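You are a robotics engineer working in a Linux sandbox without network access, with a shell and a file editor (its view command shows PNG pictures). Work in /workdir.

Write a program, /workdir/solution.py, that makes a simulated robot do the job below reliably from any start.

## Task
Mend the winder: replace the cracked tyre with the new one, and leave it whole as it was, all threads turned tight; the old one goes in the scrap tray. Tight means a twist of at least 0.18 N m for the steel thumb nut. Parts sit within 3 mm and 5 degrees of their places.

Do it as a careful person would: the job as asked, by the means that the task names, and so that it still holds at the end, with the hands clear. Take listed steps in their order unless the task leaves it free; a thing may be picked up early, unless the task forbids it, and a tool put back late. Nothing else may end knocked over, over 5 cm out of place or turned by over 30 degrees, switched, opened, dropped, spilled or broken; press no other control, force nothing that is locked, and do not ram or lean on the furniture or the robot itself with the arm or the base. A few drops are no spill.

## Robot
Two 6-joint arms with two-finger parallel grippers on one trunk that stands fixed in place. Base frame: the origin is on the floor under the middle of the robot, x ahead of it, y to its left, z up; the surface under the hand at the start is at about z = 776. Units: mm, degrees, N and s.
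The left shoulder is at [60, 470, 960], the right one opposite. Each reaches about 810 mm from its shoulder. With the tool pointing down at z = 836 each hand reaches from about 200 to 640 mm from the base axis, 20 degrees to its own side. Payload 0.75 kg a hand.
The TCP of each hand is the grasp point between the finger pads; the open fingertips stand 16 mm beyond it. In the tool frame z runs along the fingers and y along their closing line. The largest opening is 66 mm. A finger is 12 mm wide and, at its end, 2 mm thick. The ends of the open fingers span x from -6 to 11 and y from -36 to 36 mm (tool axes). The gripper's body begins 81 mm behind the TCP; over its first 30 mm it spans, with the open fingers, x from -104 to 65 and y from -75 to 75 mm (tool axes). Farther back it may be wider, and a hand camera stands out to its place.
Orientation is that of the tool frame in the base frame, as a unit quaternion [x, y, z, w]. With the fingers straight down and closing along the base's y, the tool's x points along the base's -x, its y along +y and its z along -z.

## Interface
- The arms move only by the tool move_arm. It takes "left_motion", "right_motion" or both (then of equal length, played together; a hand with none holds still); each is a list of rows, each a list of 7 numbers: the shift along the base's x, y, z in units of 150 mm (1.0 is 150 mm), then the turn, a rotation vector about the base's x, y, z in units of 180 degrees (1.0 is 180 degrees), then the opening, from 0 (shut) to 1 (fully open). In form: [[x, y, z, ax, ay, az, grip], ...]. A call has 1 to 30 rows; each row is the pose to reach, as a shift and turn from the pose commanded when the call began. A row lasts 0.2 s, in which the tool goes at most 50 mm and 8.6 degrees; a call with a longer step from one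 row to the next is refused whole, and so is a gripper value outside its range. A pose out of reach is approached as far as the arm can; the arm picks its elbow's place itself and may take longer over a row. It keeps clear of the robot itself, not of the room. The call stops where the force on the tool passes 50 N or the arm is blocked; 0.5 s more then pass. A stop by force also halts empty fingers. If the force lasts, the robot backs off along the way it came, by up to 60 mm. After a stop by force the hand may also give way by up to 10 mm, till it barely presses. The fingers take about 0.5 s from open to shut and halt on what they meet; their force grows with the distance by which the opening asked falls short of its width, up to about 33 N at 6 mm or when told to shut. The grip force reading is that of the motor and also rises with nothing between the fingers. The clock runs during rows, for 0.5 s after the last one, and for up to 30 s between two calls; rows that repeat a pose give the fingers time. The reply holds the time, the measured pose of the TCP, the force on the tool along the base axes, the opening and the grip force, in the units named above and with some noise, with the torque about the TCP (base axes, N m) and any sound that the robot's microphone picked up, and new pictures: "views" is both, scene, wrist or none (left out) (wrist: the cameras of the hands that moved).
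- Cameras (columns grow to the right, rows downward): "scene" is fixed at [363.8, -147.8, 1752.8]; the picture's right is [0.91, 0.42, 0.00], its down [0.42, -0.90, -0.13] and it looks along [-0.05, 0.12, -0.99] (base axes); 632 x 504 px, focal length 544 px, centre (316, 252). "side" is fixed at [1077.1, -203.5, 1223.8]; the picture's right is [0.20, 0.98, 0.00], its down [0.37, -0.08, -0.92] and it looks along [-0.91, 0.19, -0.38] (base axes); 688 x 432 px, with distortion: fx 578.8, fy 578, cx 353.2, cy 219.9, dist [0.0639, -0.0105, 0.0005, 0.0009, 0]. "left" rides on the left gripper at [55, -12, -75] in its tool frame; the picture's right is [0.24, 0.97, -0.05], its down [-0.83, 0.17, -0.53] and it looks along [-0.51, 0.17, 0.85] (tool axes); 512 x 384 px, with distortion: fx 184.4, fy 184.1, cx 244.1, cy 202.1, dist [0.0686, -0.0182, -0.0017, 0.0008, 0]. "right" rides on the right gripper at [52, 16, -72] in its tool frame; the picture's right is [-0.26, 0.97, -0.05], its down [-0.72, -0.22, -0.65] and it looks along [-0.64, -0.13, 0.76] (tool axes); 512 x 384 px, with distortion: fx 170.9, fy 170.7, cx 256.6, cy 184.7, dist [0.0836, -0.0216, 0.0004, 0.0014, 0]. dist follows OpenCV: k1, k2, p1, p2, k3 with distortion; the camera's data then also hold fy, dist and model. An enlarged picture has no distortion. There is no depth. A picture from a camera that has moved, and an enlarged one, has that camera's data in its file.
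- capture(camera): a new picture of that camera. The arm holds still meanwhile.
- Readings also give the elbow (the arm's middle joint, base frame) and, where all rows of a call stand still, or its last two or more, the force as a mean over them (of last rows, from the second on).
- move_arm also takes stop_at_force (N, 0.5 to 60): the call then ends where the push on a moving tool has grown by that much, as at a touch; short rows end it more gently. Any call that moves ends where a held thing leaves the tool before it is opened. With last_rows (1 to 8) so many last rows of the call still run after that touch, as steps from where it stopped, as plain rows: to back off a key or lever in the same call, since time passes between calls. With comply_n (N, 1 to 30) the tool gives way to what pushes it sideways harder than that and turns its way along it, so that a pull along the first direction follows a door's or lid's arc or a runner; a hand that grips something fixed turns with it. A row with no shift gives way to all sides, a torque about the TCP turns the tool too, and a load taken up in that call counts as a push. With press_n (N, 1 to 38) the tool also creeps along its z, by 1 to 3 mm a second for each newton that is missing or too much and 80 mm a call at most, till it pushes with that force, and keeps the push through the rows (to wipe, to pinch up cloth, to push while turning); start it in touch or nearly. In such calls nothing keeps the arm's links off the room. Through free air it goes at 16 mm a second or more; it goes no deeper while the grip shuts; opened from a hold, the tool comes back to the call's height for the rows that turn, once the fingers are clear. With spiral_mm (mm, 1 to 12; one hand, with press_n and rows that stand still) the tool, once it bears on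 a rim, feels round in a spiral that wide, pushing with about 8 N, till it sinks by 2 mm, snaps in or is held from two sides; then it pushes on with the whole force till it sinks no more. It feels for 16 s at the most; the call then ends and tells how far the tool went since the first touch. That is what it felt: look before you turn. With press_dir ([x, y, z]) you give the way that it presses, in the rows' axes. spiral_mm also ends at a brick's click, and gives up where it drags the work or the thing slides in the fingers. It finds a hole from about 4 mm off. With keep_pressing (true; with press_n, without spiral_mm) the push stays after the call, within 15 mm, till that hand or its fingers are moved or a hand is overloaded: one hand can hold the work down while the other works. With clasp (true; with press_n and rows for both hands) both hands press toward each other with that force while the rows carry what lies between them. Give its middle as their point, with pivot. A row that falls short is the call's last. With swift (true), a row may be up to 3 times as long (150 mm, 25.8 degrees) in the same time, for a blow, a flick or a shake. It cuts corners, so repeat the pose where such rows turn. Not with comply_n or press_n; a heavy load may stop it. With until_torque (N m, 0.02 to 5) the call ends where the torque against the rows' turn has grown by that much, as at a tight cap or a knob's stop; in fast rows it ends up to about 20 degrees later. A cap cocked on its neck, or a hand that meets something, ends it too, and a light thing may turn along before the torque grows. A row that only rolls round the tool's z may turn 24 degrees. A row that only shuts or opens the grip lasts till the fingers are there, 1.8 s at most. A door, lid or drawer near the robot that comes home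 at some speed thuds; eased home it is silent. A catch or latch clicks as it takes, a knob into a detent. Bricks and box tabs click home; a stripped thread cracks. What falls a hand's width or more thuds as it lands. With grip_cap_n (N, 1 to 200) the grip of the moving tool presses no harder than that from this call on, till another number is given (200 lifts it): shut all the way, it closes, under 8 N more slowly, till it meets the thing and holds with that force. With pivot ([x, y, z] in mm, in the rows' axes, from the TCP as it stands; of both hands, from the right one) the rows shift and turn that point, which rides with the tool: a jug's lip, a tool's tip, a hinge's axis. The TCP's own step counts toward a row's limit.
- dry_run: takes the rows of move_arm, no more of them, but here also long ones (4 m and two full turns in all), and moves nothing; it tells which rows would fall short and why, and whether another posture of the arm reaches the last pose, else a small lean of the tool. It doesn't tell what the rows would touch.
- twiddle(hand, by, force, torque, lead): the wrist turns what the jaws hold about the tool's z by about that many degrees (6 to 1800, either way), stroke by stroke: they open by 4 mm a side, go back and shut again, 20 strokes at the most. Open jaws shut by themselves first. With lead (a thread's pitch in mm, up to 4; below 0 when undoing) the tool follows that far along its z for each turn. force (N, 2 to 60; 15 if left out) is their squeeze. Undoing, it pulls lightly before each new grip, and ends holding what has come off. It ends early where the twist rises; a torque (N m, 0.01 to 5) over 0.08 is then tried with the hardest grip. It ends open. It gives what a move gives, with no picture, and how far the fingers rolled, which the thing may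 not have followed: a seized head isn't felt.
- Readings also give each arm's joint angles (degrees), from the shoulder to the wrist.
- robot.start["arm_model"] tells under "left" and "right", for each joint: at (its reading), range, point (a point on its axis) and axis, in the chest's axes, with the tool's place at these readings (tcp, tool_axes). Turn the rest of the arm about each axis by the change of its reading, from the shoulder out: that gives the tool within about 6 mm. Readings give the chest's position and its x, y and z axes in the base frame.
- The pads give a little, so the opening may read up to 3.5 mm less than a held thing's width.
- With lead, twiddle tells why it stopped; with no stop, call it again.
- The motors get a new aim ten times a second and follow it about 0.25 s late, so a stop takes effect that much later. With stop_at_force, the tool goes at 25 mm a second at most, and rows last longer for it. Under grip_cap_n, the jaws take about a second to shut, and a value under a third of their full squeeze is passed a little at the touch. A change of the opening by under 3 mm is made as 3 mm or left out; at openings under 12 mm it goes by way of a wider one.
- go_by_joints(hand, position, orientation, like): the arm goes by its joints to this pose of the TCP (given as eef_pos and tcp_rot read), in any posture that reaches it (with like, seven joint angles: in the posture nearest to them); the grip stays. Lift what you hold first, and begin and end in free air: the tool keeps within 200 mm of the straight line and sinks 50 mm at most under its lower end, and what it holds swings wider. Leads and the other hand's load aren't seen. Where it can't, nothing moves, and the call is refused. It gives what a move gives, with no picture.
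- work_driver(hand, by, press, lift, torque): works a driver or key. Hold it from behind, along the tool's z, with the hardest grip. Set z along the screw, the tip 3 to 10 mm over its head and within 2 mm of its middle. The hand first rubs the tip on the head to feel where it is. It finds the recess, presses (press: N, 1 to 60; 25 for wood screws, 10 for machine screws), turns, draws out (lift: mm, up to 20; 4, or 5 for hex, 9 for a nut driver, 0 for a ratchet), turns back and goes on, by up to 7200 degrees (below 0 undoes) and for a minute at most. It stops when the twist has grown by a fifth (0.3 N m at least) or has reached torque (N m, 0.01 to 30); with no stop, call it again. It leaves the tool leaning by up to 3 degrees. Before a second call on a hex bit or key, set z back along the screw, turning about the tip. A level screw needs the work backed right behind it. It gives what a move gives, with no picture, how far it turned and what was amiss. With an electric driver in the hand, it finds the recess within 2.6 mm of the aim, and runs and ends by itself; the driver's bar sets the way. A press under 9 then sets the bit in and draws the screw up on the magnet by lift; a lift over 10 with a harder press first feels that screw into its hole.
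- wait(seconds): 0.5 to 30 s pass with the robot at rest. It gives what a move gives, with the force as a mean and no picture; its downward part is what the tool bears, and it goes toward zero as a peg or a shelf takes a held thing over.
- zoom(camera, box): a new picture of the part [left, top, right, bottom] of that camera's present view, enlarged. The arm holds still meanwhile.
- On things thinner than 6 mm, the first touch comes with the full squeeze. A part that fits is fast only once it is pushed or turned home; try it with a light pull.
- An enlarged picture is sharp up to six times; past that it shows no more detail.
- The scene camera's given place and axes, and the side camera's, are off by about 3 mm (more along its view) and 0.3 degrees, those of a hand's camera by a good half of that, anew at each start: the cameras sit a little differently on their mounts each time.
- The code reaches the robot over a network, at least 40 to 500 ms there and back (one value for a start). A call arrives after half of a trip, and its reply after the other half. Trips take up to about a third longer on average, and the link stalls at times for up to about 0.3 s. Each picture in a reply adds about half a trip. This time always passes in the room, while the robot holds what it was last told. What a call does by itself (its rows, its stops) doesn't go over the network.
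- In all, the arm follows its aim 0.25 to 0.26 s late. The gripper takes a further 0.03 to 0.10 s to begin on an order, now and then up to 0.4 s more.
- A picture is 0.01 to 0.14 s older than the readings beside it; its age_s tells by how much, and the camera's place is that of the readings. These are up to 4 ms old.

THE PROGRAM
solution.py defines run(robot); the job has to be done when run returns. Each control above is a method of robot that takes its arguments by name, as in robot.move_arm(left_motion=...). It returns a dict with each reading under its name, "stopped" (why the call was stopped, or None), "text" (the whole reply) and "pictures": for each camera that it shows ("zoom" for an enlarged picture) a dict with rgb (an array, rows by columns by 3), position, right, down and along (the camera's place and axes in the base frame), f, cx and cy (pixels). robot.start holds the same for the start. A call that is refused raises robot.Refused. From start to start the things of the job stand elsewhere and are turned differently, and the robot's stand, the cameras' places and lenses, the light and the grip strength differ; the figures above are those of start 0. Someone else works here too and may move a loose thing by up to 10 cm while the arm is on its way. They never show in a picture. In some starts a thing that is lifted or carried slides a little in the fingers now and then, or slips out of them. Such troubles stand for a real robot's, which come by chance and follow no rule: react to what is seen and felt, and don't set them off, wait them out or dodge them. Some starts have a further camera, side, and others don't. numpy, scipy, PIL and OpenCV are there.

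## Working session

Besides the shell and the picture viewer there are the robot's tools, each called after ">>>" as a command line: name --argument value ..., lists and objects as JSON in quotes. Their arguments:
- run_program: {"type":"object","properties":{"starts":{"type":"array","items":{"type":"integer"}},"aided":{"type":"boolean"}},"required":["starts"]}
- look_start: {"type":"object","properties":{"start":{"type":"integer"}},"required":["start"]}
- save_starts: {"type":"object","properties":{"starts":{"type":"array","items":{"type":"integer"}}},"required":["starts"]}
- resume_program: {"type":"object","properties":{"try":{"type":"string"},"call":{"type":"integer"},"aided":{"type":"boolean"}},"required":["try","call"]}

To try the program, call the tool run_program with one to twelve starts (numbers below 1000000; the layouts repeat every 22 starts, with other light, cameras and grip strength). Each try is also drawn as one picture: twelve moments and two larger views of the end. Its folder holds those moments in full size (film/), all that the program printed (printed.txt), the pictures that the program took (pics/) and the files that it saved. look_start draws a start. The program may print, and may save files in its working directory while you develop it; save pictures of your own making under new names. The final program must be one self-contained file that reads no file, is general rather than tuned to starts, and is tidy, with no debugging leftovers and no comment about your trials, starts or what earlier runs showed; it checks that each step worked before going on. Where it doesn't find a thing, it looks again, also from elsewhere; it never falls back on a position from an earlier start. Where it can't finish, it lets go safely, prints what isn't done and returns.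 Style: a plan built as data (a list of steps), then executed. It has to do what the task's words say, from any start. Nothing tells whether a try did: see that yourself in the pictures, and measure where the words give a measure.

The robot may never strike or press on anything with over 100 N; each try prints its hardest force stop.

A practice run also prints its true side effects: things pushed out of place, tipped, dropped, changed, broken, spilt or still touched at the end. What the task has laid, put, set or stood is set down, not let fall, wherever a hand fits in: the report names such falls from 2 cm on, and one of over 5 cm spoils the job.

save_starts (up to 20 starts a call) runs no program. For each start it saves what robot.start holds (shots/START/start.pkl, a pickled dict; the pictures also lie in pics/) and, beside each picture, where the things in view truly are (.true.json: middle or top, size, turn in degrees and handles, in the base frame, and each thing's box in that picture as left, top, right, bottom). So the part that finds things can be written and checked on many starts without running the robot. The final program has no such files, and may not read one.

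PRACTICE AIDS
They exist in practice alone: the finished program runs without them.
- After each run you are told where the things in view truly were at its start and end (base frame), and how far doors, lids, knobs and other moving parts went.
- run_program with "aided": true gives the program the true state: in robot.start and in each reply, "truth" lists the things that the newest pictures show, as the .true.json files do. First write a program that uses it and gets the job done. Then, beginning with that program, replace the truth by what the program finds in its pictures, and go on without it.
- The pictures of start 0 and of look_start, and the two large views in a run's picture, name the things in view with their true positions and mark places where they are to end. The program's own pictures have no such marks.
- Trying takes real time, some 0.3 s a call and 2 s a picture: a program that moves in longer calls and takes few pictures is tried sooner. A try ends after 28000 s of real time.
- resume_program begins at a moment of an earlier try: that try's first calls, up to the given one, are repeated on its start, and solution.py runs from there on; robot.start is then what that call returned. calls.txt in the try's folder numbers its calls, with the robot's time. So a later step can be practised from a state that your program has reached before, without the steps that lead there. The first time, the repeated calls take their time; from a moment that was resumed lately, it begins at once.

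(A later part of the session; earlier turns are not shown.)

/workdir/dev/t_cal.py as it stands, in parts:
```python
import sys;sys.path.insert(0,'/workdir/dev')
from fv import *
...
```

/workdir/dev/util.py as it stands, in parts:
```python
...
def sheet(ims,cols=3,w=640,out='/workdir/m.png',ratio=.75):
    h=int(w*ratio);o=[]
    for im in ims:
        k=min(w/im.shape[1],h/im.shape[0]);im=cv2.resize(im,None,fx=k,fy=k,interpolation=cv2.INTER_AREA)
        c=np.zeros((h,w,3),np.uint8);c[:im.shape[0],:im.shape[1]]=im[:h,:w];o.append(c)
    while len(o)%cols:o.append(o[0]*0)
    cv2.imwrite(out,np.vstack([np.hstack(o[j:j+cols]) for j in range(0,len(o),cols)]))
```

>>> run_program --starts '[342,343,344,345,346,347,348,349,350,351,352,353]'

```text
start 342: the program ran to its end; ended at 630 s after 597 calls; force stops 0; side effects: none; picture: runs/036_start342/film.png
truly, at the start (base frame, mm): table bobbin winder middle [418.0, 9.0, 813.0], turned -83.0 degrees; new tyre middle [403.0, -160.0, 793.0], turned 69.0 degrees; brass clamp disc middle [419.0, -3.0, 835.0], turned -83.0 degrees; steel thumb nut middle [419.0, -3.0, 846.0], turned -83.0 degrees; cracked tyre middle [419.0, -3.0, 825.0], turned -83.0 degrees; scrap top [448.0, 184.0, 784.0], turned -84.0 degrees; spare tyre board middle [428.0, -194.0, 784.0], turned -93.0 degrees; scrap tray middle [448.0, 184.0, 790.0], turned -84.0 degrees
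truly, at the end (base frame, mm): table bobbin winder middle [412.0, -3.0, 813.0], turned -84.0 degrees; new tyre middle [413.0, -14.0, 825.0], turned 79.0 degrees; brass clamp disc middle [413.0, -14.0, 834.0], turned -73.0 degrees; steel thumb nut middle [413.0, -14.0, 846.0], turned -98.0 degrees; cracked tyre middle [451.0, 183.0, 789.0], turned -66.0 degrees; scrap top [448.0, 184.0, 784.0], turned -84.0 degrees; paper ball middle [313.0, 698.0, 793.0], turned -36.0 degrees; spare tyre board middle [426.0, -194.0, 784.0], turned -93.0 degrees; scrap tray middle [448.0, 184.0, 790.0], turned -84.0 degrees; iron heat dial middle [674.0, 691.0, 869.0], turned to 0.0 degrees (shut 0.0, open 270.0); steel ruler middle [662.0, -407.0, 780.0], turned 130.0 degrees; tailors chalk middle [656.0, -672.0, 784.0], turned -16.0 degrees; iron middle [658.0, 694.0, 865.0], turned -11.0 degrees
truly, parts that move: iron heat dial turns from 0 (shut) to 270 (open) degrees: 0 at the start, 0 to 0 on the way, 0 at the end
The thumb nut holds 0.34 N m.
The winder is mended.

start 343: the program ran to its end; ended at 816 s after 543 calls; force stops 0; side effects: none; picture: runs/036_start343/film.png
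truly, at the start (base frame, mm): table bobbin winder middle [422.0, -1.0, 821.0], turned -104.0 degrees; new tyre middle [577.0, 179.0, 800.0], turned 111.0 degrees; brass clamp disc middle [419.0, -12.0, 841.0], turned -104.0 degrees; steel thumb nut middle [419.0, -12.0, 852.0], turned -104.0 degrees; cracked tyre middle [419.0, -12.0, 832.0], turned -104.0 degrees; scrap top [453.0, -225.0, 791.0], turned -101.0 degrees; scrap tray middle [453.0, -225.0, 798.0], turned -101.0 degrees; spare tyre board middle [575.0, 142.0, 791.0], turned -103.0 degrees
truly, at the end (base frame, mm): table bobbin winder middle [418.0, -8.0, 821.0], turned -105.0 degrees; new tyre middle [416.0, -19.0, 832.0], turned 49.0 degrees; brass clamp disc middle [415.0, -19.0, 841.0], turned -93.0 degrees; steel thumb nut middle [415.0, -19.0, 852.0], turned -85.0 degrees; cracked tyre middle [456.0, -225.0, 797.0], turned -124.0 degrees; scrap top [453.0, -225.0, 792.0], turned -101.0 degrees; steel ruler middle [615.0, -466.0, 788.0], turned 114.0 degrees; scrap tray middle [453.0, -225.0, 798.0], turned -101.0 degrees; tailors chalk middle [609.0, -728.0, 791.0], turned -52.0 degrees; dotted cloth strip middle [460.0, -879.0, 788.0], its own corners [[396.0, -966.0, 788.0], [462.0, -984.0, 789.0], [520.0, -792.0, 788.0], [454.0, -774.0, 788.0]], 100% lying open
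The thumb nut holds 0.34 N m.
The winder is mended.

start 344: the program ran to its end; ended at 768 s after 603 calls; force stops 0; side effects: none; picture: runs/036_start344/film.png
truly, at the start (base frame, mm): table bobbin winder middle [476.0, -51.0, 811.0], turned -88.0 degrees; new tyre middle [382.0, 61.0, 792.0], turned -47.0 degrees; brass clamp disc middle [477.0, -62.0, 831.0], turned -88.0 degrees; steel thumb nut middle [477.0, -62.0, 841.0], turned -88.0 degrees; cracked tyre middle [477.0, -62.0, 821.0], turned -88.0 degrees; scrap top [394.0, -299.0, 783.0], turned -67.0 degrees; scrap tray middle [394.0, -299.0, 790.0], turned -67.0 degrees; spare tyre board middle [377.0, 104.0, 783.0], turned -63.0 degrees; steel ruler middle [606.0, -478.0, 780.0], turned 128.0 degrees; steel washer middle [713.0, -305.0, 781.0], turned 51.0 degrees; steel washer middle [691.0, -139.0, 781.0], turned 121.0 degrees
truly, at the end (base frame, mm): table bobbin winder middle [476.0, -55.0, 811.0], turned -86.0 degrees; new tyre middle [477.0, -66.0, 821.0], turned -74.0 degrees; brass clamp disc middle [477.0, -66.0, 830.0], turned -110.0 degrees; steel thumb nut middle [477.0, -66.0, 841.0], turned -63.0 degrees; cracked tyre middle [389.0, -300.0, 788.0], turned -106.0 degrees; scrap top [394.0, -299.0, 783.0], turned -67.0 degrees; paper ball middle [286.0, 636.0, 791.0], turned -38.0 degrees; scrap tray middle [394.0, -299.0, 790.0], turned -67.0 degrees; steel ruler middle [606.0, -478.0, 780.0], turned 128.0 degrees; tailors chalk middle [594.0, -677.0, 783.0], turned -83.0 degrees; iron heat dial middle [684.0, 630.0, 860.0], turned to 0.0 degrees (shut 0.0, open 270.0); iron middle [671.0, 626.0, 857.0], turned 18.0 degrees; silicone iron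 rest middle [670.0, 626.0, 782.0], turned -72.0 degrees
truly, parts that move: iron heat dial turns from 0 (shut) to 270 (open) degrees: 0 at the start, 0 to 0 on the way, 0 at the end
The thumb nut holds 0.31 N m.
The winder is mended.

start 345: the program ran to its end; ended at 727 s after 573 calls; force stops 0; side effects: none; picture: runs/036_start345/film.png
truly, at the start (base frame, mm): table bobbin winder middle [476.0, 75.0, 804.0], turned -85.0 degrees; new tyre middle [582.0, 180.0, 785.0], turned 131.0 degrees; brass clamp disc middle [477.0, 64.0, 824.0], turned -85.0 degrees; steel thumb nut middle [477.0, 64.0, 835.0], turned -85.0 degrees; cracked tyre middle [477.0, 64.0, 815.0], turned -85.0 degrees; scrap top [461.0, -124.0, 776.0], turned -104.0 degrees; spare tyre board middle [609.0, 232.0, 776.0], turned -87.0 degrees; scrap tray middle [461.0, -124.0, 784.0], turned -104.0 degrees
truly, at the end (base frame, mm): table bobbin winder middle [468.0, 77.0, 804.0], turned -95.0 degrees; new tyre middle [467.0, 65.0, 815.0], turned 112.0 degrees; brass clamp disc middle [467.0, 66.0, 824.0], turned -109.0 degrees; steel thumb nut middle [467.0, 66.0, 834.0], turned 114.0 degrees; cracked tyre middle [469.0, -123.0, 782.0], turned -131.0 degrees; scrap top [463.0, -122.0, 776.0], turned -105.0 degrees; tailors chalk middle [587.0, -636.0, 776.0], turned -125.0 degrees; dotted cloth strip middle [500.0, -768.0, 773.0], its own corners [[441.0, -858.0, 773.0], [508.0, -873.0, 773.0], [556.0, -678.0, 773.0], [489.0, -663.0, 773.0]], 100% lying open; steel ruler middle [634.0, -347.0, 773.0], turned 117.0 degrees; start key middle [671.0, -747.0, 958.0], slid to -0.0 (shut 0.0, open 3.0)
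truly, parts that move: start key slides from 0 (shut) to 3 (open) mm: -0 at the start, -0 to -0 on the way, -0 at the end
put the clamp disc back: the clamp disc is not where it was
The thumb nut holds 0.33 N m.
The winder is mended.

start 346: the program ran to its end; ended at 738 s after 630 calls; force stops 0; side effects: none; picture: runs/036_start346/film.png
truly, at the start (base frame, mm): table bobbin winder middle [432.0, 23.0, 815.0], turned -105.0 degrees; new tyre middle [481.0, -206.0, 795.0], turned -80.0 degrees; brass clamp disc middle [429.0, 11.0, 836.0], turned -105.0 degrees; steel thumb nut middle [429.0, 11.0, 848.0], turned -105.0 degrees; cracked tyre middle [429.0, 11.0, 827.0], turned -105.0 degrees; scrap top [506.0, 247.0, 786.0], turned 95.0 degrees; spare tyre board middle [480.0, -217.0, 786.0], turned 96.0 degrees; scrap tray middle [506.0, 247.0, 792.0], turned 95.0 degrees
truly, at the end (base frame, mm): table bobbin winder middle [420.0, 26.0, 815.0], turned -112.0 degrees; new tyre middle [416.0, 15.0, 827.0], turned -65.0 degrees; brass clamp disc middle [417.0, 15.0, 836.0], turned -123.0 degrees; steel thumb nut middle [416.0, 15.0, 847.0], turned -93.0 degrees; cracked tyre middle [505.0, 241.0, 791.0], turned -76.0 degrees; scrap top [503.0, 240.0, 786.0], turned 95.0 degrees; scrap tray middle [503.0, 240.0, 792.0], turned 95.0 degrees; tailors chalk middle [622.0, -638.0, 785.0], turned -40.0 degrees; spare tyre board middle [480.0, -217.0, 786.0], turned 96.0 degrees
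unscrew the thumb nut and lay it aside: the thumb nut is not seen on the stud
The thumb nut holds 0.34 N m.
The winder is mended.

start 347: the program ran to its end; ended at 664 s after 549 calls; force stops 0; side effects: none; picture: runs/036_start347/film.png
truly, at the start (base frame, mm): table bobbin winder middle [416.0, -3.0, 805.0], turned -84.0 degrees; new tyre middle [546.0, -243.0, 786.0], turned 105.0 degrees; brass clamp disc middle [418.0, -14.0, 825.0], turned -84.0 degrees; steel thumb nut middle [418.0, -14.0, 836.0], turned -84.0 degrees; cracked tyre middle [418.0, -14.0, 816.0], turned -84.0 degrees; scrap top [461.0, 234.0, 777.0], turned -71.0 degrees; scrap tray middle [461.0, 234.0, 785.0], turned -71.0 degrees; spare tyre board middle [545.0, -242.0, 777.0], turned -68.0 degrees
truly, at the end (base frame, mm): table bobbin winder middle [412.0, -12.0, 805.0], turned -86.0 degrees; new tyre middle [413.0, -24.0, 816.0], turned 137.0 degrees; brass clamp disc middle [413.0, -24.0, 825.0], turned -108.0 degrees; steel thumb nut middle [412.0, -24.0, 836.0], turned -156.0 degrees; cracked tyre middle [461.0, 231.0, 782.0], turned -61.0 degrees; scrap top [461.0, 234.0, 777.0], turned -71.0 degrees; scrap tray middle [461.0, 234.0, 785.0], turned -71.0 degrees; spare tyre board middle [542.0, -238.0, 777.0], turned -68.0 degrees
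truly, parts that move: iron heat dial turns from 0 (shut) to 270 (open) degrees: 0 at the start, 0 to 0 on the way, 0 at the end
The thumb nut holds 0.33 N m.
The winder is mended.

start 348: the program ran to its end; ended at 634 s after 551 calls; force stops 0; side effects: none; picture: runs/036_start348/film.png
truly, at the start (base frame, mm): table bobbin winder middle [446.0, 44.0, 817.0], turned -121.0 degrees; new tyre middle [402.0, 277.0, 796.0], turned 123.0 degrees; brass clamp disc middle [440.0, 33.0, 838.0], turned -121.0 degrees; steel thumb nut middle [440.0, 33.0, 849.0], turned -121.0 degrees; cracked tyre middle [440.0, 33.0, 828.0], turned -121.0 degrees; scrap top [396.0, -143.0, 787.0], turned -124.0 degrees; spare tyre board middle [396.0, 276.0, 787.0], turned -92.0 degrees; scrap tray middle [396.0, -143.0, 794.0], turned -124.0 degrees
truly, at the end (base frame, mm): table bobbin winder middle [437.0, 52.0, 817.0], turned -127.0 degrees; new tyre middle [430.0, 43.0, 828.0], turned 66.0 degrees; brass clamp disc middle [430.0, 42.0, 838.0], turned 125.0 degrees; steel thumb nut middle [430.0, 43.0, 849.0], turned -11.0 degrees; cracked tyre middle [397.0, -143.0, 792.0], turned -135.0 degrees; scrap top [397.0, -143.0, 787.0], turned -124.0 degrees; spare tyre board middle [396.0, 276.0, 787.0], turned -92.0 degrees; tailors chalk middle [635.0, -573.0, 786.0], turned -62.0 degrees; steel ruler middle [597.0, -353.0, 783.0], turned 128.0 degrees; dotted cloth strip middle [543.0, -791.0, 784.0], its own corners [[501.0, -890.0, 784.0], [569.0, -893.0, 784.0], [581.0, -693.0, 784.0], [512.0, -691.0, 784.0]], 100% lying open; dotted tie cloth middle [670.0, 458.0, 796.0], its own corners [[520.0, 573.0, 796.0], [526.0, 351.0, 796.0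], [805.0, 355.0, 796.0], [801.0, 576.0, 799.0]], 100% lying open; scrap tray middle [397.0, -143.0, 794.0], turned -124.0 degrees; pressing mat middle [691.0, 461.0, 789.0], turned -89.0 degrees
The thumb nut holds 0.33 N m.
The winder is mended.

start 349: the program ran to its end; ended at 936 s after 602 calls; force stops 0; side effects: none; picture: runs/036_start349/film.png
truly, at the start (base frame, mm): table bobbin winder middle [408.0, -20.0, 805.0], turned -68.0 degrees; new tyre middle [397.0, -257.0, 785.0], turned -8.0 degrees; brass clamp disc middle [412.0, -31.0, 827.0], turned -68.0 degrees; steel thumb nut middle [412.0, -31.0, 838.0], turned -68.0 degrees; cracked tyre middle [412.0, -31.0, 817.0], turned -68.0 degrees; scrap top [396.0, 204.0, 775.0], turned 101.0 degrees; scrap tray middle [396.0, 204.0, 782.0], turned 101.0 degrees; spare tyre board middle [411.0, -205.0, 775.0], turned 87.0 degrees; dotted tie cloth middle [664.0, 402.0, 784.0], its own corners [[510.0, 511.0, 784.0], [525.0, 289.0, 784.0], [804.0, 303.0, 784.0], [790.0, 525.0, 787.0]], 100% lying open; pressing mat middle [685.0, 405.0, 777.0], turned -86.0 degrees
truly, at the end (base frame, mm): table bobbin winder middle [402.0, -27.0, 805.0], turned -71.0 degrees; new tyre middle [405.0, -39.0, 817.0], turned 16.0 degrees; brass clamp disc middle [406.0, -38.0, 826.0], turned -51.0 degrees; steel thumb nut middle [406.0, -39.0, 838.0], turned 97.0 degrees; cracked tyre middle [397.0, 204.0, 781.0], turned -52.0 degrees; scrap top [397.0, 203.0, 775.0], turned 101.0 degrees; tailors chalk middle [604.0, -597.0, 775.0], turned -74.0 degrees; scrap tray middle [397.0, 203.0, 782.0], turned 101.0 degrees; spare tyre board middle [411.0, -205.0, 775.0], turned 87.0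 degrees; steel ruler middle [623.0, -412.0, 772.0], turned 130.0 degrees; dotted tie cloth middle [664.0, 402.0, 784.0], its own corners [[510.0, 511.0, 784.0], [525.0, 289.0, 784.0], [804.0, 303.0, 784.0], [790.0, 525.0, 787.0]], 100% lying open
truly, parts that move: iron heat dial turns from 0 (shut) to 270 (open) degrees: 0 at the start, 0 to 0 on the way, 0 at the end
lay the clamp disc aside: the clamp disc doesn't come off the spindle
lay the clamp disc aside: the clamp disc slipped out of the fingers
The thumb nut holds 0.34 N m.
The winder is mended.

start 350: the program ran to its end; ended at 869 s after 584 calls; force stops 0; side effects: none; picture: runs/036_start350/film.png
truly, at the start (base frame, mm): table bobbin winder middle [453.0, -70.0, 819.0], turned -85.0 degrees; new tyre middle [532.0, 179.0, 799.0], turned -99.0 degrees; brass clamp disc middle [454.0, -81.0, 840.0], turned -85.0 degrees; steel thumb nut middle [454.0, -81.0, 851.0], turned -85.0 degrees; cracked tyre middle [454.0, -81.0, 830.0], turned -85.0 degrees; scrap top [501.0, -266.0, 790.0], turned -88.0 degrees; spare tyre board middle [510.0, 140.0, 790.0], turned -72.0 degrees; scrap tray middle [501.0, -266.0, 797.0], turned -88.0 degrees
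truly, at the end (base frame, mm): table bobbin winder middle [446.0, -77.0, 819.0], turned -88.0 degrees; new tyre middle [446.0, -89.0, 830.0], turned -129.0 degrees; brass clamp disc middle [447.0, -89.0, 840.0], turned -66.0 degrees; steel thumb nut middle [446.0, -89.0, 851.0], turned -92.0 degrees; cracked tyre middle [502.0, -268.0, 795.0], turned -107.0 degrees; scrap top [501.0, -266.0, 790.0], turned -88.0 degrees; scrap tray middle [501.0, -266.0, 797.0], turned -88.0 degrees
unscrew the thumb nut and lay it aside: the thumb nut slipped out of the fingers
unscrew the thumb nut and lay it aside: the thumb nut doesn't come off the spindle
The thumb nut holds 0.36 N m.
The winder is mended.

start 351: the program ran to its end; ended at 657 s after 572 calls; force stops 0; side effects: none; picture: runs/036_start351/film.png
truly, at the start (base frame, mm): table bobbin winder middle [433.0, 62.0, 806.0], turned -99.0 degrees; new tyre middle [523.0, 223.0, 787.0], turned 28.0 degrees; brass clamp disc middle [432.0, 50.0, 826.0], turned -99.0 degrees; steel thumb nut middle [432.0, 50.0, 837.0], turned -99.0 degrees; cracked tyre middle [432.0, 50.0, 817.0], turned -99.0 degrees; scrap top [526.0, -179.0, 778.0], turned -81.0 degrees; spare tyre board middle [508.0, 235.0, 778.0], turned -120.0 degrees; scrap tray middle [526.0, -179.0, 785.0], turned -81.0 degrees
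truly, at the end (base frame, mm): table bobbin winder middle [425.0, 71.0, 806.0], turned -103.0 degrees; new tyre middle [423.0, 60.0, 817.0], turned -9.0 degrees; brass clamp disc middle [423.0, 60.0, 826.0], turned 155.0 degrees; steel thumb nut middle [423.0, 60.0, 837.0], turned 9.0 degrees; cracked tyre middle [531.0, -175.0, 783.0], turned -126.0 degrees; scrap top [527.0, -179.0, 778.0], turned -81.0 degrees; spare tyre board middle [508.0, 235.0, 778.0], turned -120.0 degrees
The thumb nut holds 0.30 N m.
The winder is mended.

start 352: the program ran to its end; ended at 657 s after 570 calls; force stops 0; side effects: none; picture: runs/036_start352/film.png
truly, at the start (base frame, mm): table bobbin winder middle [397.0, -50.0, 808.0], turned -40.0 degrees; new tyre middle [471.0, -271.0, 789.0], turned 9.0 degrees; brass clamp disc middle [406.0, -57.0, 829.0], turned -40.0 degrees; steel thumb nut middle [406.0, -57.0, 840.0], turned -40.0 degrees; cracked tyre middle [406.0, -57.0, 819.0], turned -40.0 degrees; scrap top [472.0, 136.0, 780.0], turned 100.0 degrees; scrap tray middle [472.0, 136.0, 787.0], turned 100.0 degrees; spare tyre board middle [467.0, -257.0, 779.0], turned 72.0 degrees
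truly, at the end (base frame, mm): table bobbin winder middle [398.0, -51.0, 808.0], turned -50.0 degrees; new tyre middle [405.0, -60.0, 819.0], turned 74.0 degrees; brass clamp disc middle [405.0, -59.0, 828.0], turned -22.0 degrees; steel thumb nut middle [405.0, -60.0, 839.0], turned 121.0 degrees; cracked tyre middle [474.0, 135.0, 785.0], turned -29.0 degrees; scrap top [473.0, 135.0, 780.0], turned 100.0 degrees; tailors chalk middle [555.0, -646.0, 779.0], turned -47.0 degrees; spare tyre board middle [467.0, -257.0, 779.0], turned 72.0 degrees; steel ruler middle [616.0, -453.0, 776.0], turned 124.0 degrees
The thumb nut holds 0.33 N m.
The winder is mended.

start 353: the program ran to its end; ended at 708 s after 602 calls; force stops 0; side effects: none; picture: runs/036_start353/film.png
truly, at the start (base frame, mm): table bobbin winder middle [403.0, 29.0, 807.0], turned -141.0 degrees; new tyre middle [431.0, -165.0, 788.0], turned 9.0 degrees; brass clamp disc middle [394.0, 22.0, 827.0], turned -141.0 degrees; steel thumb nut middle [394.0, 22.0, 838.0], turned -141.0 degrees; cracked tyre middle [394.0, 22.0, 818.0], turned -141.0 degrees; scrap top [496.0, 206.0, 779.0], turned 114.0 degrees; spare tyre board middle [457.0, -169.0, 779.0], turned 43.0 degrees; scrap tray middle [496.0, 206.0, 786.0], turned 114.0 degrees
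truly, at the end (base frame, mm): table bobbin winder middle [391.0, 38.0, 807.0], turned -154.0 degrees; new tyre middle [382.0, 33.0, 818.0], turned 20.0 degrees; brass clamp disc middle [382.0, 32.0, 827.0], turned 135.0 degrees; steel thumb nut middle [381.0, 33.0, 838.0], turned -12.0 degrees; cracked tyre middle [497.0, 205.0, 785.0], turned -161.0 degrees; scrap top [496.0, 206.0, 779.0], turned 114.0 degrees; tailors chalk middle [613.0, -585.0, 779.0], turned -99.0 degrees; steel ruler middle [636.0, -402.0, 776.0], turned 126.0 degrees; scrap tray middle [496.0, 206.0, 786.0], turned 114.0 degrees; spare tyre board middle [457.0, -169.0, 779.0], turned 43.0 degrees
The thumb nut holds 0.32 N m.
The winder is mended.
```

```bash
cd /workdir && md5sum solution.py runs/036_start353/solution.py && cp solution.py old/solution_036.py && python3 - <<'EOF'
import sys;sys.path.insert(0,'/workdir/dev')
from util import *
ims=[]
for d in sorted(glob.glob('runs/036_start*')):
    im=cv2.imread(sorted(glob.glob(d+'/film/*.png'))[-1]);cv2.putText(im,d[-3:],(5,30),0,1,(0,255,255),2);ims.append(im)
sheet(ims,3,540,ratio=.63)
EOF
```

```text
2dae6cf1110c36f8760baa4c38498ff9  solution.py
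2dae6cf1110c36f8760baa4c38498ff9  runs/036_start353/solution.py
```

View /workdir/m.png

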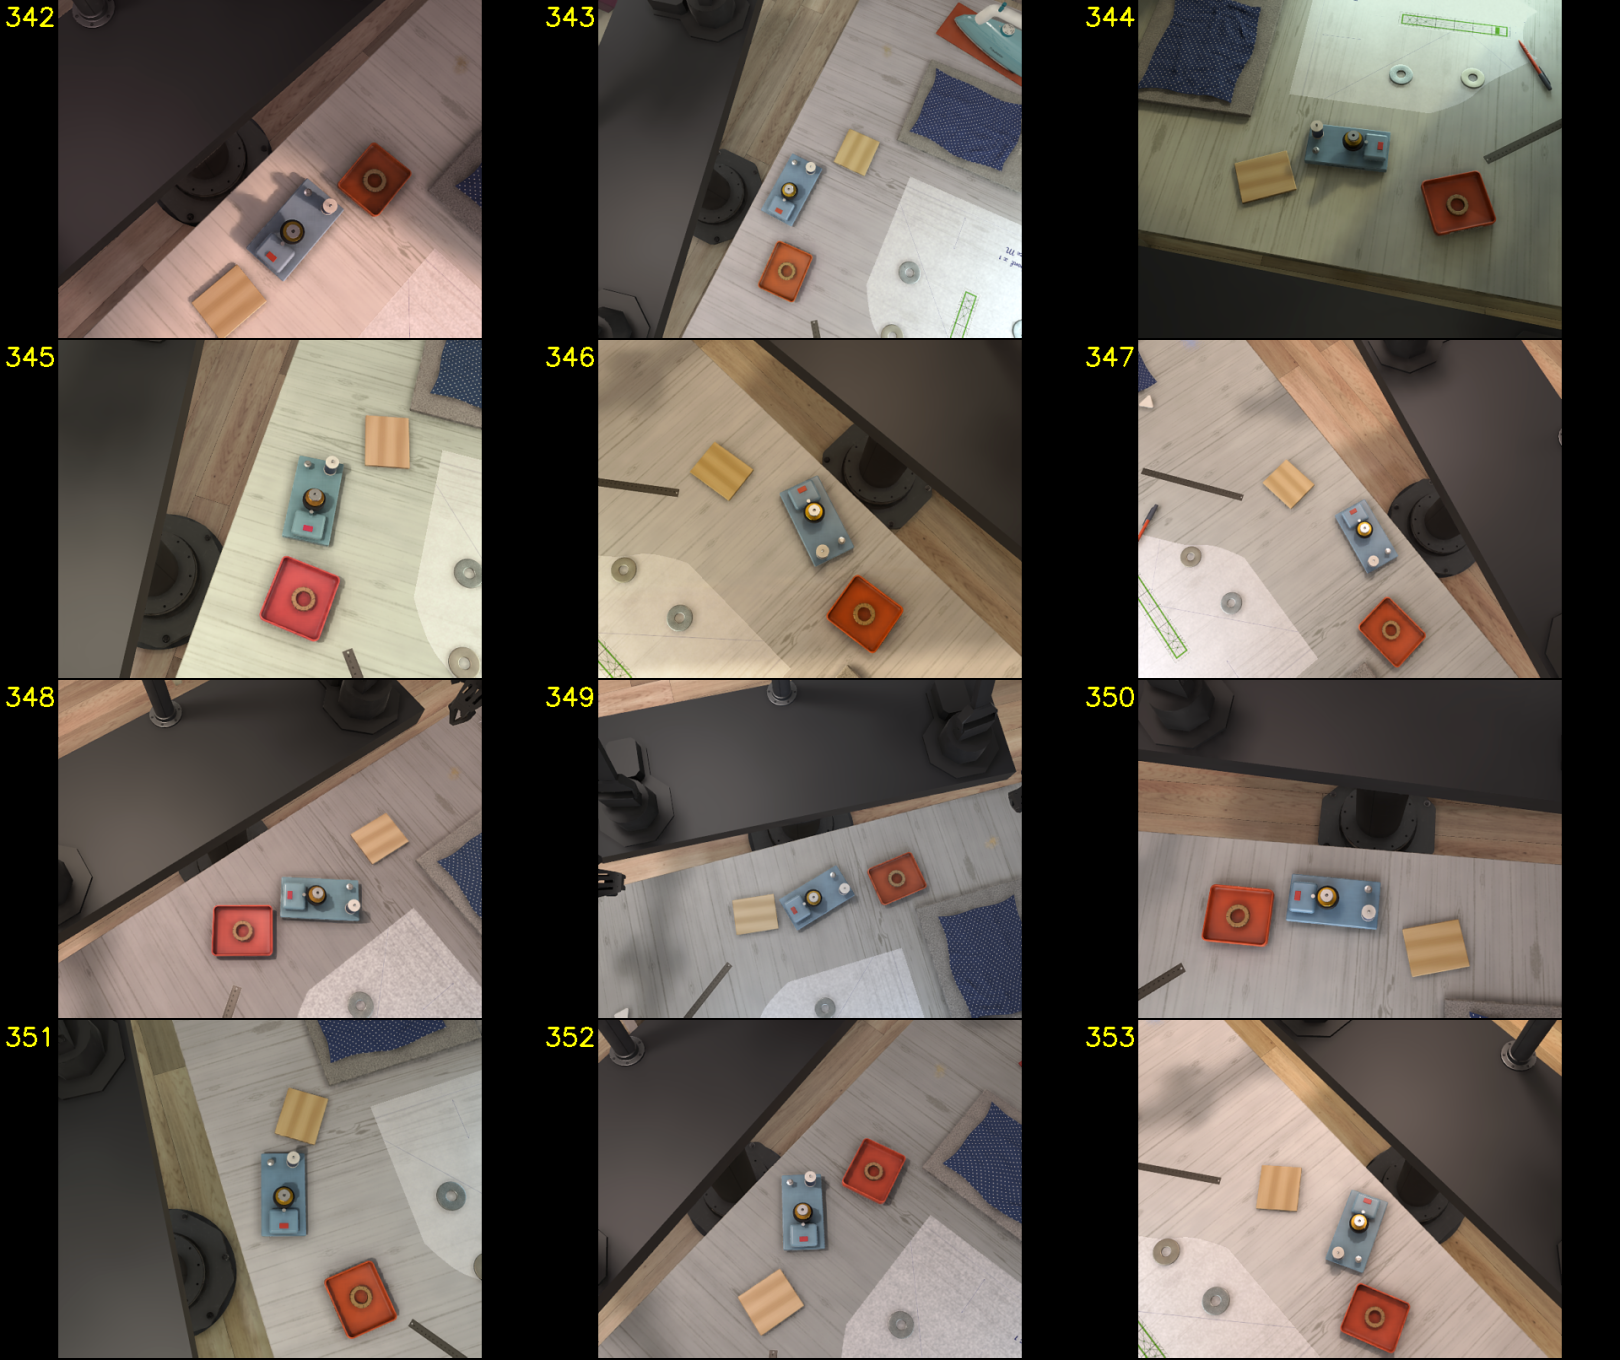

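>>> run_program --starts '[22002,44003,66004,88005,110006,132007,154008,176009,198010,220011]'

```text
start 22002: the program ran to its end; ended at 606 s after 430 calls; force stops 0; side effects: none; picture: runs/037_start22002/film.png
truly, at the start (base frame, mm): table bobbin winder middle [461.0, -22.0, 812.0], turned -104.0 degrees; new tyre middle [469.0, -190.0, 792.0], turned -176.0 degrees; brass clamp disc middle [458.0, -33.0, 832.0], turned -104.0 degrees; steel thumb nut middle [458.0, -33.0, 844.0], turned -104.0 degrees; cracked tyre middle [458.0, -33.0, 823.0], turned -104.0 degrees; scrap top [521.0, 194.0, 783.0], turned -106.0 degrees; scrap tray middle [521.0, 194.0, 791.0], turned -106.0 degrees; spare tyre board middle [472.0, -250.0, 783.0], turned -119.0 degrees
truly, at the end (base frame, mm): table bobbin winder middle [448.0, -36.0, 812.0], turned -104.0 degrees; new tyre middle [446.0, -47.0, 823.0], turned -165.0 degrees; brass clamp disc middle [377.0, -55.0, 792.0], turned -161.0 degrees; steel thumb nut middle [390.0, -164.0, 786.0], turned -109.0 degrees; cracked tyre middle [522.0, 194.0, 788.0], turned -83.0 degrees; scrap top [522.0, 193.0, 783.0], turned -106.0 degrees; paper ball middle [476.0, 723.0, 790.0], turned -45.0 degrees; spare tyre board middle [472.0, -249.0, 783.0], turned -119.0 degrees; tailors chalk middle [600.0, -712.0, 783.0], turned -107.0 degrees; steel ruler middle [657.0, -423.0, 779.0], turned 121.0 degrees
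put the clamp disc back: the clamp disc is not where it was
put the clamp disc back: the clamp disc is not where it was
put the clamp disc back: the clamp disc is not where it was
put the clamp disc back: the clamp disc is not where it was
put the clamp disc back: the clamp disc is not where it was
put the clamp disc back: the clamp disc is not where it was
put the clamp disc back: the clamp disc is not where it was
put the clamp disc back: the clamp disc is not where it was
put the clamp disc back: the clamp disc is not where it was
put the clamp disc back: the clamp disc is not where it was
Not done: put the clamp disc back; screw the thumb nut on; keep the winder in its place; tighten the thumb nut; look the work over

start 44003: the program ran to its end; ended at 781 s after 595 calls; force stops 0; side effects: none; picture: runs/037_start44003/film.png
truly, at the start (base frame, mm): table bobbin winder middle [433.0, 37.0, 804.0], turned -68.0 degrees; new tyre middle [376.0, 261.0, 784.0], turned 53.0 degrees; brass clamp disc middle [437.0, 26.0, 826.0], turned -68.0 degrees; steel thumb nut middle [437.0, 26.0, 837.0], turned -68.0 degrees; cracked tyre middle [437.0, 26.0, 816.0], turned -68.0 degrees; scrap top [354.0, -227.0, 774.0], turned -90.0 degrees; scrap tray middle [354.0, -227.0, 781.0], turned -90.0 degrees; spare tyre board middle [399.0, 244.0, 774.0], turned -108.0 degrees; steel ruler middle [586.0, -401.0, 771.0], turned 128.0 degrees; steel washer middle [670.0, -61.0, 773.0], turned 121.0 degrees; steel washer middle [692.0, -227.0, 773.0], turned 51.0 degrees; pen cap middle [721.0, -389.0, 776.0], turned -59.0 degrees
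truly, at the end (base frame, mm): table bobbin winder middle [421.0, 51.0, 804.0], turned -71.0 degrees; new tyre middle [426.0, 39.0, 816.0], turned 31.0 degrees; brass clamp disc middle [425.0, 39.0, 826.0], turned 151.0 degrees; steel thumb nut middle [425.0, 40.0, 837.0], turned -25.0 degrees; cracked tyre middle [352.0, -224.0, 780.0], turned -168.0 degrees; scrap top [354.0, -226.0, 774.0], turned -90.0 degrees; spare tyre board middle [399.0, 244.0, 774.0], turned -108.0 degrees; scrap tray middle [354.0, -226.0, 781.0], turned -90.0 degrees; steel ruler middle [586.0, -401.0, 771.0], turned 128.0 degrees; tailors chalk middle [614.0, -646.0, 774.0], turned -33.0 degrees; iron heat dial middle [648.0, 693.0, 853.0], turned to 0.0 degrees (shut 0.0, open 270.0); dotted tie cloth middle [653.0, 411.0, 784.0], its own corners [[503.0, 525.0, 784.0], [510.0, 303.0, 783.0], [790.0, 308.0, 784.0], [783.0, 530.0, 787.0]], 100% lying open; iron middle [634.0, 691.0, 849.0], turned 6.0 degrees; silicone iron rest middle [634.0, 691.0, 774.0], turned -84.0 degrees; pressing mat middle [674.0, 414.0, 777.0], turned -88.0 degrees
truly, parts that move: iron heat dial turns from 0 (shut) to 270 (open) degrees: 0 at the start, 0 to 0 on the way, 0 at the end
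lay the clamp disc aside: the clamp disc slipped out of the fingers
The thumb nut holds 0.36 N m.
The winder is mended.

start 66004: the program ran to its end; ended at 810 s after 581 calls; force stops 0; side effects: none; picture: runs/037_start66004/film.png
truly, at the start (base frame, mm): table bobbin winder middle [410.0, -122.0, 811.0], turned -99.0 degrees; new tyre middle [396.0, 79.0, 790.0], turned 133.0 degrees; brass clamp disc middle [408.0, -134.0, 832.0], turned -99.0 degrees; steel thumb nut middle [408.0, -134.0, 843.0], turned -99.0 degrees; cracked tyre middle [408.0, -134.0, 822.0], turned -99.0 degrees; scrap top [387.0, -368.0, 781.0], turned -63.0 degrees; spare tyre board middle [386.0, 114.0, 781.0], turned -94.0 degrees; scrap tray middle [387.0, -368.0, 787.0], turned -63.0 degrees; steel ruler middle [617.0, -520.0, 777.0], turned 128.0 degrees
truly, at the end (base frame, mm): table bobbin winder middle [403.0, -128.0, 811.0], turned -98.0 degrees; new tyre middle [402.0, -139.0, 822.0], turned 111.0 degrees; brass clamp disc middle [401.0, -139.0, 832.0], turned -63.0 degrees; steel thumb nut middle [401.0, -139.0, 843.0], turned -105.0 degrees; cracked tyre middle [384.0, -369.0, 786.0], turned -125.0 degrees; scrap top [387.0, -368.0, 781.0], turned -63.0 degrees; scrap tray middle [387.0, -368.0, 787.0], turned -63.0 degrees; steel ruler middle [617.0, -520.0, 777.0], turned 128.0 degrees; iron heat dial middle [702.0, 558.0, 866.0], turned to 0.0 degrees (shut 0.0, open 270.0); tailors chalk middle [634.0, -714.0, 780.0], turned -89.0 degrees; iron middle [686.0, 559.0, 863.0], turned -3.0 degrees; silicone iron rest middle [686.0, 559.0, 780.0], turned -93.0 degrees
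truly, parts that move: iron heat dial turns from 0 (shut) to 270 (open) degrees: 0 at the start, 0 to 0 on the way, 0 at the end
screw the thumb nut on: the thumb nut is not where it was
The thumb nut holds 0.31 N m.
The winder is mended.

start 88005: the program ran to its end; ended at 720 s after 591 calls; force stops 0; side effects: none; picture: runs/037_start88005/film.png
truly, at the start (base frame, mm): table bobbin winder middle [408.0, -9.0, 808.0], turned -82.0 degrees; new tyre middle [495.0, 213.0, 789.0], turned 35.0 degrees; brass clamp disc middle [410.0, -21.0, 829.0], turned -82.0 degrees; steel thumb nut middle [410.0, -21.0, 840.0], turned -82.0 degrees; cracked tyre middle [410.0, -21.0, 819.0], turned -82.0 degrees; scrap top [447.0, -215.0, 780.0], turned -118.0 degrees; scrap tray middle [447.0, -215.0, 787.0], turned -118.0 degrees; spare tyre board middle [528.0, 197.0, 780.0], turned -90.0 degrees; steel ruler middle [629.0, -428.0, 776.0], turned 120.0 degrees
truly, at the end (base frame, mm): table bobbin winder middle [401.0, -25.0, 808.0], turned -84.0 degrees; new tyre middle [402.0, -36.0, 819.0], turned 30.0 degrees; brass clamp disc middle [402.0, -35.0, 829.0], turned -35.0 degrees; steel thumb nut middle [402.0, -36.0, 839.0], turned -37.0 degrees; cracked tyre middle [447.0, -215.0, 785.0], turned -102.0 degrees; scrap top [448.0, -215.0, 780.0], turned -118.0 degrees; tailors chalk middle [578.0, -654.0, 779.0], turned -86.0 degrees; scrap tray middle [448.0, -215.0, 787.0], turned -118.0 degrees; steel ruler middle [629.0, -428.0, 776.0], turned 120.0 degrees
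lay the clamp disc aside: something has been put on the free place
The thumb nut holds 0.31 N m.
The winder is mended.

start 110006: the program ran to its end; ended at 754 s after 601 calls; force stops 0; side effects: none; picture: runs/037_start110006/film.png
truly, at the start (base frame, mm): table bobbin winder middle [347.0, -80.0, 804.0], turned -91.0 degrees; new tyre middle [360.0, 152.0, 781.0], turned 38.0 degrees; brass clamp disc middle [346.0, -92.0, 825.0], turned -91.0 degrees; steel thumb nut middle [346.0, -92.0, 836.0], turned -91.0 degrees; cracked tyre middle [346.0, -92.0, 815.0], turned -91.0 degrees; scrap top [360.0, -283.0, 775.0], turned -63.0 degrees; scrap tray middle [360.0, -283.0, 781.0], turned -63.0 degrees; spare tyre board middle [413.0, 104.0, 775.0], turned -79.0 degrees; steel ruler middle [571.0, -501.0, 771.0], turned 127.0 degrees; steel washer middle [681.0, -330.0, 773.0], turned 50.0 degrees; steel washer middle [660.0, -163.0, 773.0], turned 120.0 degrees; pen cap middle [709.0, -491.0, 776.0], turned -60.0 degrees
truly, at the end (base frame, mm): table bobbin winder middle [343.0, -84.0, 804.0], turned -93.0 degrees; new tyre middle [343.0, -95.0, 815.0], turned 144.0 degrees; brass clamp disc middle [343.0, -95.0, 825.0], turned -107.0 degrees; steel thumb nut middle [343.0, -95.0, 836.0], turned 2.0 degrees; cracked tyre middle [358.0, -284.0, 780.0], turned -114.0 degrees; scrap top [360.0, -283.0, 775.0], turned -63.0 degrees; scrap tray middle [360.0, -283.0, 781.0], turned -63.0 degrees; steel ruler middle [571.0, -501.0, 771.0], turned 127.0 degrees
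truly, parts that move: iron heat dial turns from 0 (shut) to 270 (open) degrees: 0 at the start, 0 to 0 on the way, 0 at the end
The thumb nut holds 0.34 N m.
The winder is mended.

start 132007: the program ran to its end; ended at 703 s after 569 calls; force stops 0; side effects: none; picture: runs/037_start132007/film.png
truly, at the start (base frame, mm): table bobbin winder middle [403.0, 89.0, 822.0], turned -103.0 degrees; new tyre middle [483.0, 266.0, 795.0], turned 27.0 degrees; brass clamp disc middle [400.0, 77.0, 843.0], turned -103.0 degrees; steel thumb nut middle [400.0, 77.0, 854.0], turned -103.0 degrees; cracked tyre middle [400.0, 77.0, 833.0], turned -103.0 degrees; scrap top [462.0, -168.0, 794.0], turned -88.0 degrees; spare tyre board middle [419.0, 320.0, 793.0], turned -122.0 degrees; scrap tray middle [462.0, -168.0, 801.0], turned -88.0 degrees; steel ruler middle [668.0, -313.0, 790.0], turned 130.0 degrees
truly, at the end (base frame, mm): table bobbin winder middle [393.0, 95.0, 822.0], turned -110.0 degrees; new tyre middle [389.0, 84.0, 833.0], turned -9.0 degrees; brass clamp disc middle [389.0, 84.0, 843.0], turned -154.0 degrees; steel thumb nut middle [389.0, 84.0, 854.0], turned -6.0 degrees; cracked tyre middle [465.0, -165.0, 799.0], turned -132.0 degrees; scrap top [462.0, -168.0, 794.0], turned -88.0 degrees; spare tyre board middle [419.0, 320.0, 793.0], turned -122.0 degrees; tailors chalk middle [638.0, -546.0, 793.0], turned -66.0 degrees; scrap tray middle [462.0, -168.0, 801.0], turned -88.0 degrees
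The thumb nut holds 0.36 N m.
The winder is mended.

start 154008: the program ran to its end; ended at 696 s after 496 calls; force stops 0; side effects: none; picture: runs/037_start154008/film.png
truly, at the start (base frame, mm): table bobbin winder middle [418.0, -55.0, 808.0], turned -93.0 degrees; new tyre middle [450.0, -251.0, 789.0], turned 27.0 degrees; brass clamp disc middle [418.0, -66.0, 828.0], turned -93.0 degrees; steel thumb nut middle [418.0, -66.0, 838.0], turned -93.0 degrees; cracked tyre middle [418.0, -66.0, 819.0], turned -93.0 degrees; scrap top [449.0, 199.0, 780.0], turned 12.0 degrees; scrap tray middle [449.0, 199.0, 787.0], turned 12.0 degrees; spare tyre board middle [488.0, -239.0, 780.0], turned -88.0 degrees
truly, at the end (base frame, mm): table bobbin winder middle [414.0, -57.0, 808.0], turned -94.0 degrees; new tyre middle [414.0, -68.0, 818.0], turned 43.0 degrees; brass clamp disc middle [414.0, -68.0, 828.0], turned -83.0 degrees; steel thumb nut middle [414.0, -68.0, 838.0], turned -13.0 degrees; cracked tyre middle [454.0, 196.0, 785.0], turned -71.0 degrees; scrap top [448.0, 194.0, 780.0], turned 12.0 degrees; paper ball middle [261.0, 664.0, 788.0], turned -31.0 degrees; spare tyre board middle [488.0, -239.0, 780.0], turned -88.0 degrees; scrap tray middle [448.0, 194.0, 787.0], turned 12.0 degrees; dotted tie cloth middle [682.0, 409.0, 789.0], its own corners [[519.0, 505.0, 790.0], [551.0, 285.0, 789.0], [828.0, 323.0, 789.0], [797.0, 542.0, 792.0]], 100% lying open
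truly, parts that move: iron heat dial turns from 0 (shut) to 270 (open) degrees: 0 at the start, 0 to 0 on the way, 0 at the end
The thumb nut holds 0.33 N m.
The winder is mended.

start 176009: the program ran to its end; ended at 637 s after 548 calls; force stops 0; side effects: none; picture: runs/037_start176009/film.png
truly, at the start (base frame, mm): table bobbin winder middle [425.0, -26.0, 823.0], turned -88.0 degrees; new tyre middle [550.0, 206.0, 795.0], turned -166.0 degrees; brass clamp disc middle [426.0, -38.0, 843.0], turned -88.0 degrees; steel thumb nut middle [426.0, -38.0, 854.0], turned -88.0 degrees; cracked tyre middle [426.0, -38.0, 834.0], turned -88.0 degrees; scrap top [418.0, -258.0, 794.0], turned -112.0 degrees; scrap tray middle [418.0, -258.0, 800.0], turned -112.0 degrees; spare tyre board middle [473.0, 222.0, 794.0], turned 103.0 degrees
truly, at the end (base frame, mm): 
The thumb nut holds 0.31 N m.
The winder is mended.

start 198010: the program ran to its end; ended at 789 s after 498 calls; force stops 0; side effects: none; picture: runs/037_start198010/film.png
truly, at the start (base frame, mm): table bobbin winder middle [349.0, 26.0, 810.0], turned -90.0 degrees; new tyre middle [458.0, -172.0, 792.0], turned 70.0 degrees; brass clamp disc middle [349.0, 15.0, 830.0], turned -90.0 degrees; steel thumb nut middle [349.0, 15.0, 841.0], turned -90.0 degrees; cracked tyre middle [349.0, 15.0, 821.0], turned -90.0 degrees; scrap top [389.0, 234.0, 783.0], turned 72.0 degrees; spare tyre board middle [430.0, -194.0, 783.0], turned -93.0 degrees; scrap tray middle [389.0, 234.0, 790.0], turned 72.0 degrees; steel ruler middle [627.0, -361.0, 779.0], turned 129.0 degrees; steel washer middle [703.0, -20.0, 781.0], turned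 122.0 degrees
truly, at the end (base frame, mm): table bobbin winder middle [345.0, 35.0, 810.0], turned -93.0 degrees; new tyre middle [344.0, 25.0, 821.0], turned 89.0 degrees; brass clamp disc middle [344.0, 24.0, 830.0], turned -101.0 degrees; steel thumb nut middle [344.0, 24.0, 841.0], turned -2.0 degrees; cracked tyre middle [386.0, 235.0, 788.0], turned -73.0 degrees; scrap top [390.0, 234.0, 783.0], turned 72.0 degrees; scrap tray middle [390.0, 234.0, 790.0], turned 72.0 degrees; spare tyre board middle [430.0, -195.0, 783.0], turned -93.0 degrees; tailors chalk middle [654.0, -535.0, 782.0], turned -89.0 degrees; steel ruler middle [627.0, -361.0, 779.0], turned 129.0 degrees
truly, parts that move: iron heat dial turns from 0 (shut) to 270 (open) degrees: 0 at the start, 0 to 0 on the way, 0 at the end
The thumb nut holds 0.33 N m.
The winder is mended.

start 220011: the program ran to its end; ended at 1175 s after 684 calls; force stops 0; side effects: none; picture: runs/037_start220011/film.png
truly, at the start (base frame, mm): table bobbin winder middle [405.0, -138.0, 823.0], turned -99.0 degrees; new tyre middle [461.0, 95.0, 802.0], turned -138.0 degrees; brass clamp disc middle [403.0, -150.0, 844.0], turned -99.0 degrees; steel thumb nut middle [403.0, -150.0, 856.0], turned -99.0 degrees; cracked tyre middle [403.0, -150.0, 834.0], turned -99.0 degrees; scrap top [403.0, -350.0, 793.0], turned -79.0 degrees; spare tyre board middle [493.0, 65.0, 793.0], turned -80.0 degrees; scrap tray middle [403.0, -350.0, 800.0], turned -79.0 degrees
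truly, at the end (base frame, mm): table bobbin winder middle [394.0, -148.0, 823.0], turned -101.0 degrees; new tyre middle [392.0, -159.0, 834.0], turned -130.0 degrees; brass clamp disc middle [392.0, -159.0, 844.0], turned -111.0 degrees; steel thumb nut middle [392.0, -159.0, 855.0], turned -129.0 degrees; cracked tyre middle [495.0, -195.0, 795.0], turned -111.0 degrees; scrap top [402.0, -342.0, 793.0], turned -79.0 degrees; paper ball middle [317.0, 599.0, 802.0], turned -40.0 degrees; scrap tray middle [402.0, -342.0, 800.0], turned -79.0 degrees; steel ruler middle [602.0, -525.0, 790.0], turned 126.0 degrees; tailors chalk middle [533.0, -745.0, 793.0], turned -45.0 degrees
The thumb nut holds 0.36 N m.
look the work over: the scrap tray is not where it was
look the work over: the thumb nut is not seen on the stud
look the work over: the thumb nut is not where it was
look the work over: the thumb nut is not where it was
look the work over: the thumb nut is not where it was
look the work over: the thumb nut is not where it was
look the work over: the thumb nut is not where it was
look the work over: the thumb nut is not where it was
look the work over: the thumb nut is not where it was
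look the work over: the thumb nut is not where it was
Not done: look the work over
```

```bash
cd /workdir && ls && wc -l src/*.py && ls runs | tail -30
```

```text
build.sh
dev
m.png
mont.py
old
pics
runs
shots
show.py
solution.py
src
start0
   58 src/00_head.py
   66 src/10_geom.py
  290 src/20_fit.py
   98 src/25_shapes.py
   95 src/28_chart.py
   75 src/30_chain.py
  294 src/35_arm.py
  296 src/40_bench.py
  519 src/50_job.py
 1791 total
035_start334
035_start335
035_start336
035_start337
035_start338
035_start339
035_start340
035_start341
036_start342
036_start343
036_start344
036_start345
036_start346
036_start347
036_start348
036_start349
036_start350
036_start351
036_start352
036_start353
037_start110006
037_start132007
037_start154008
037_start176009
037_start198010
037_start220011
037_start22002
037_start44003
037_start66004
037_start88005
```

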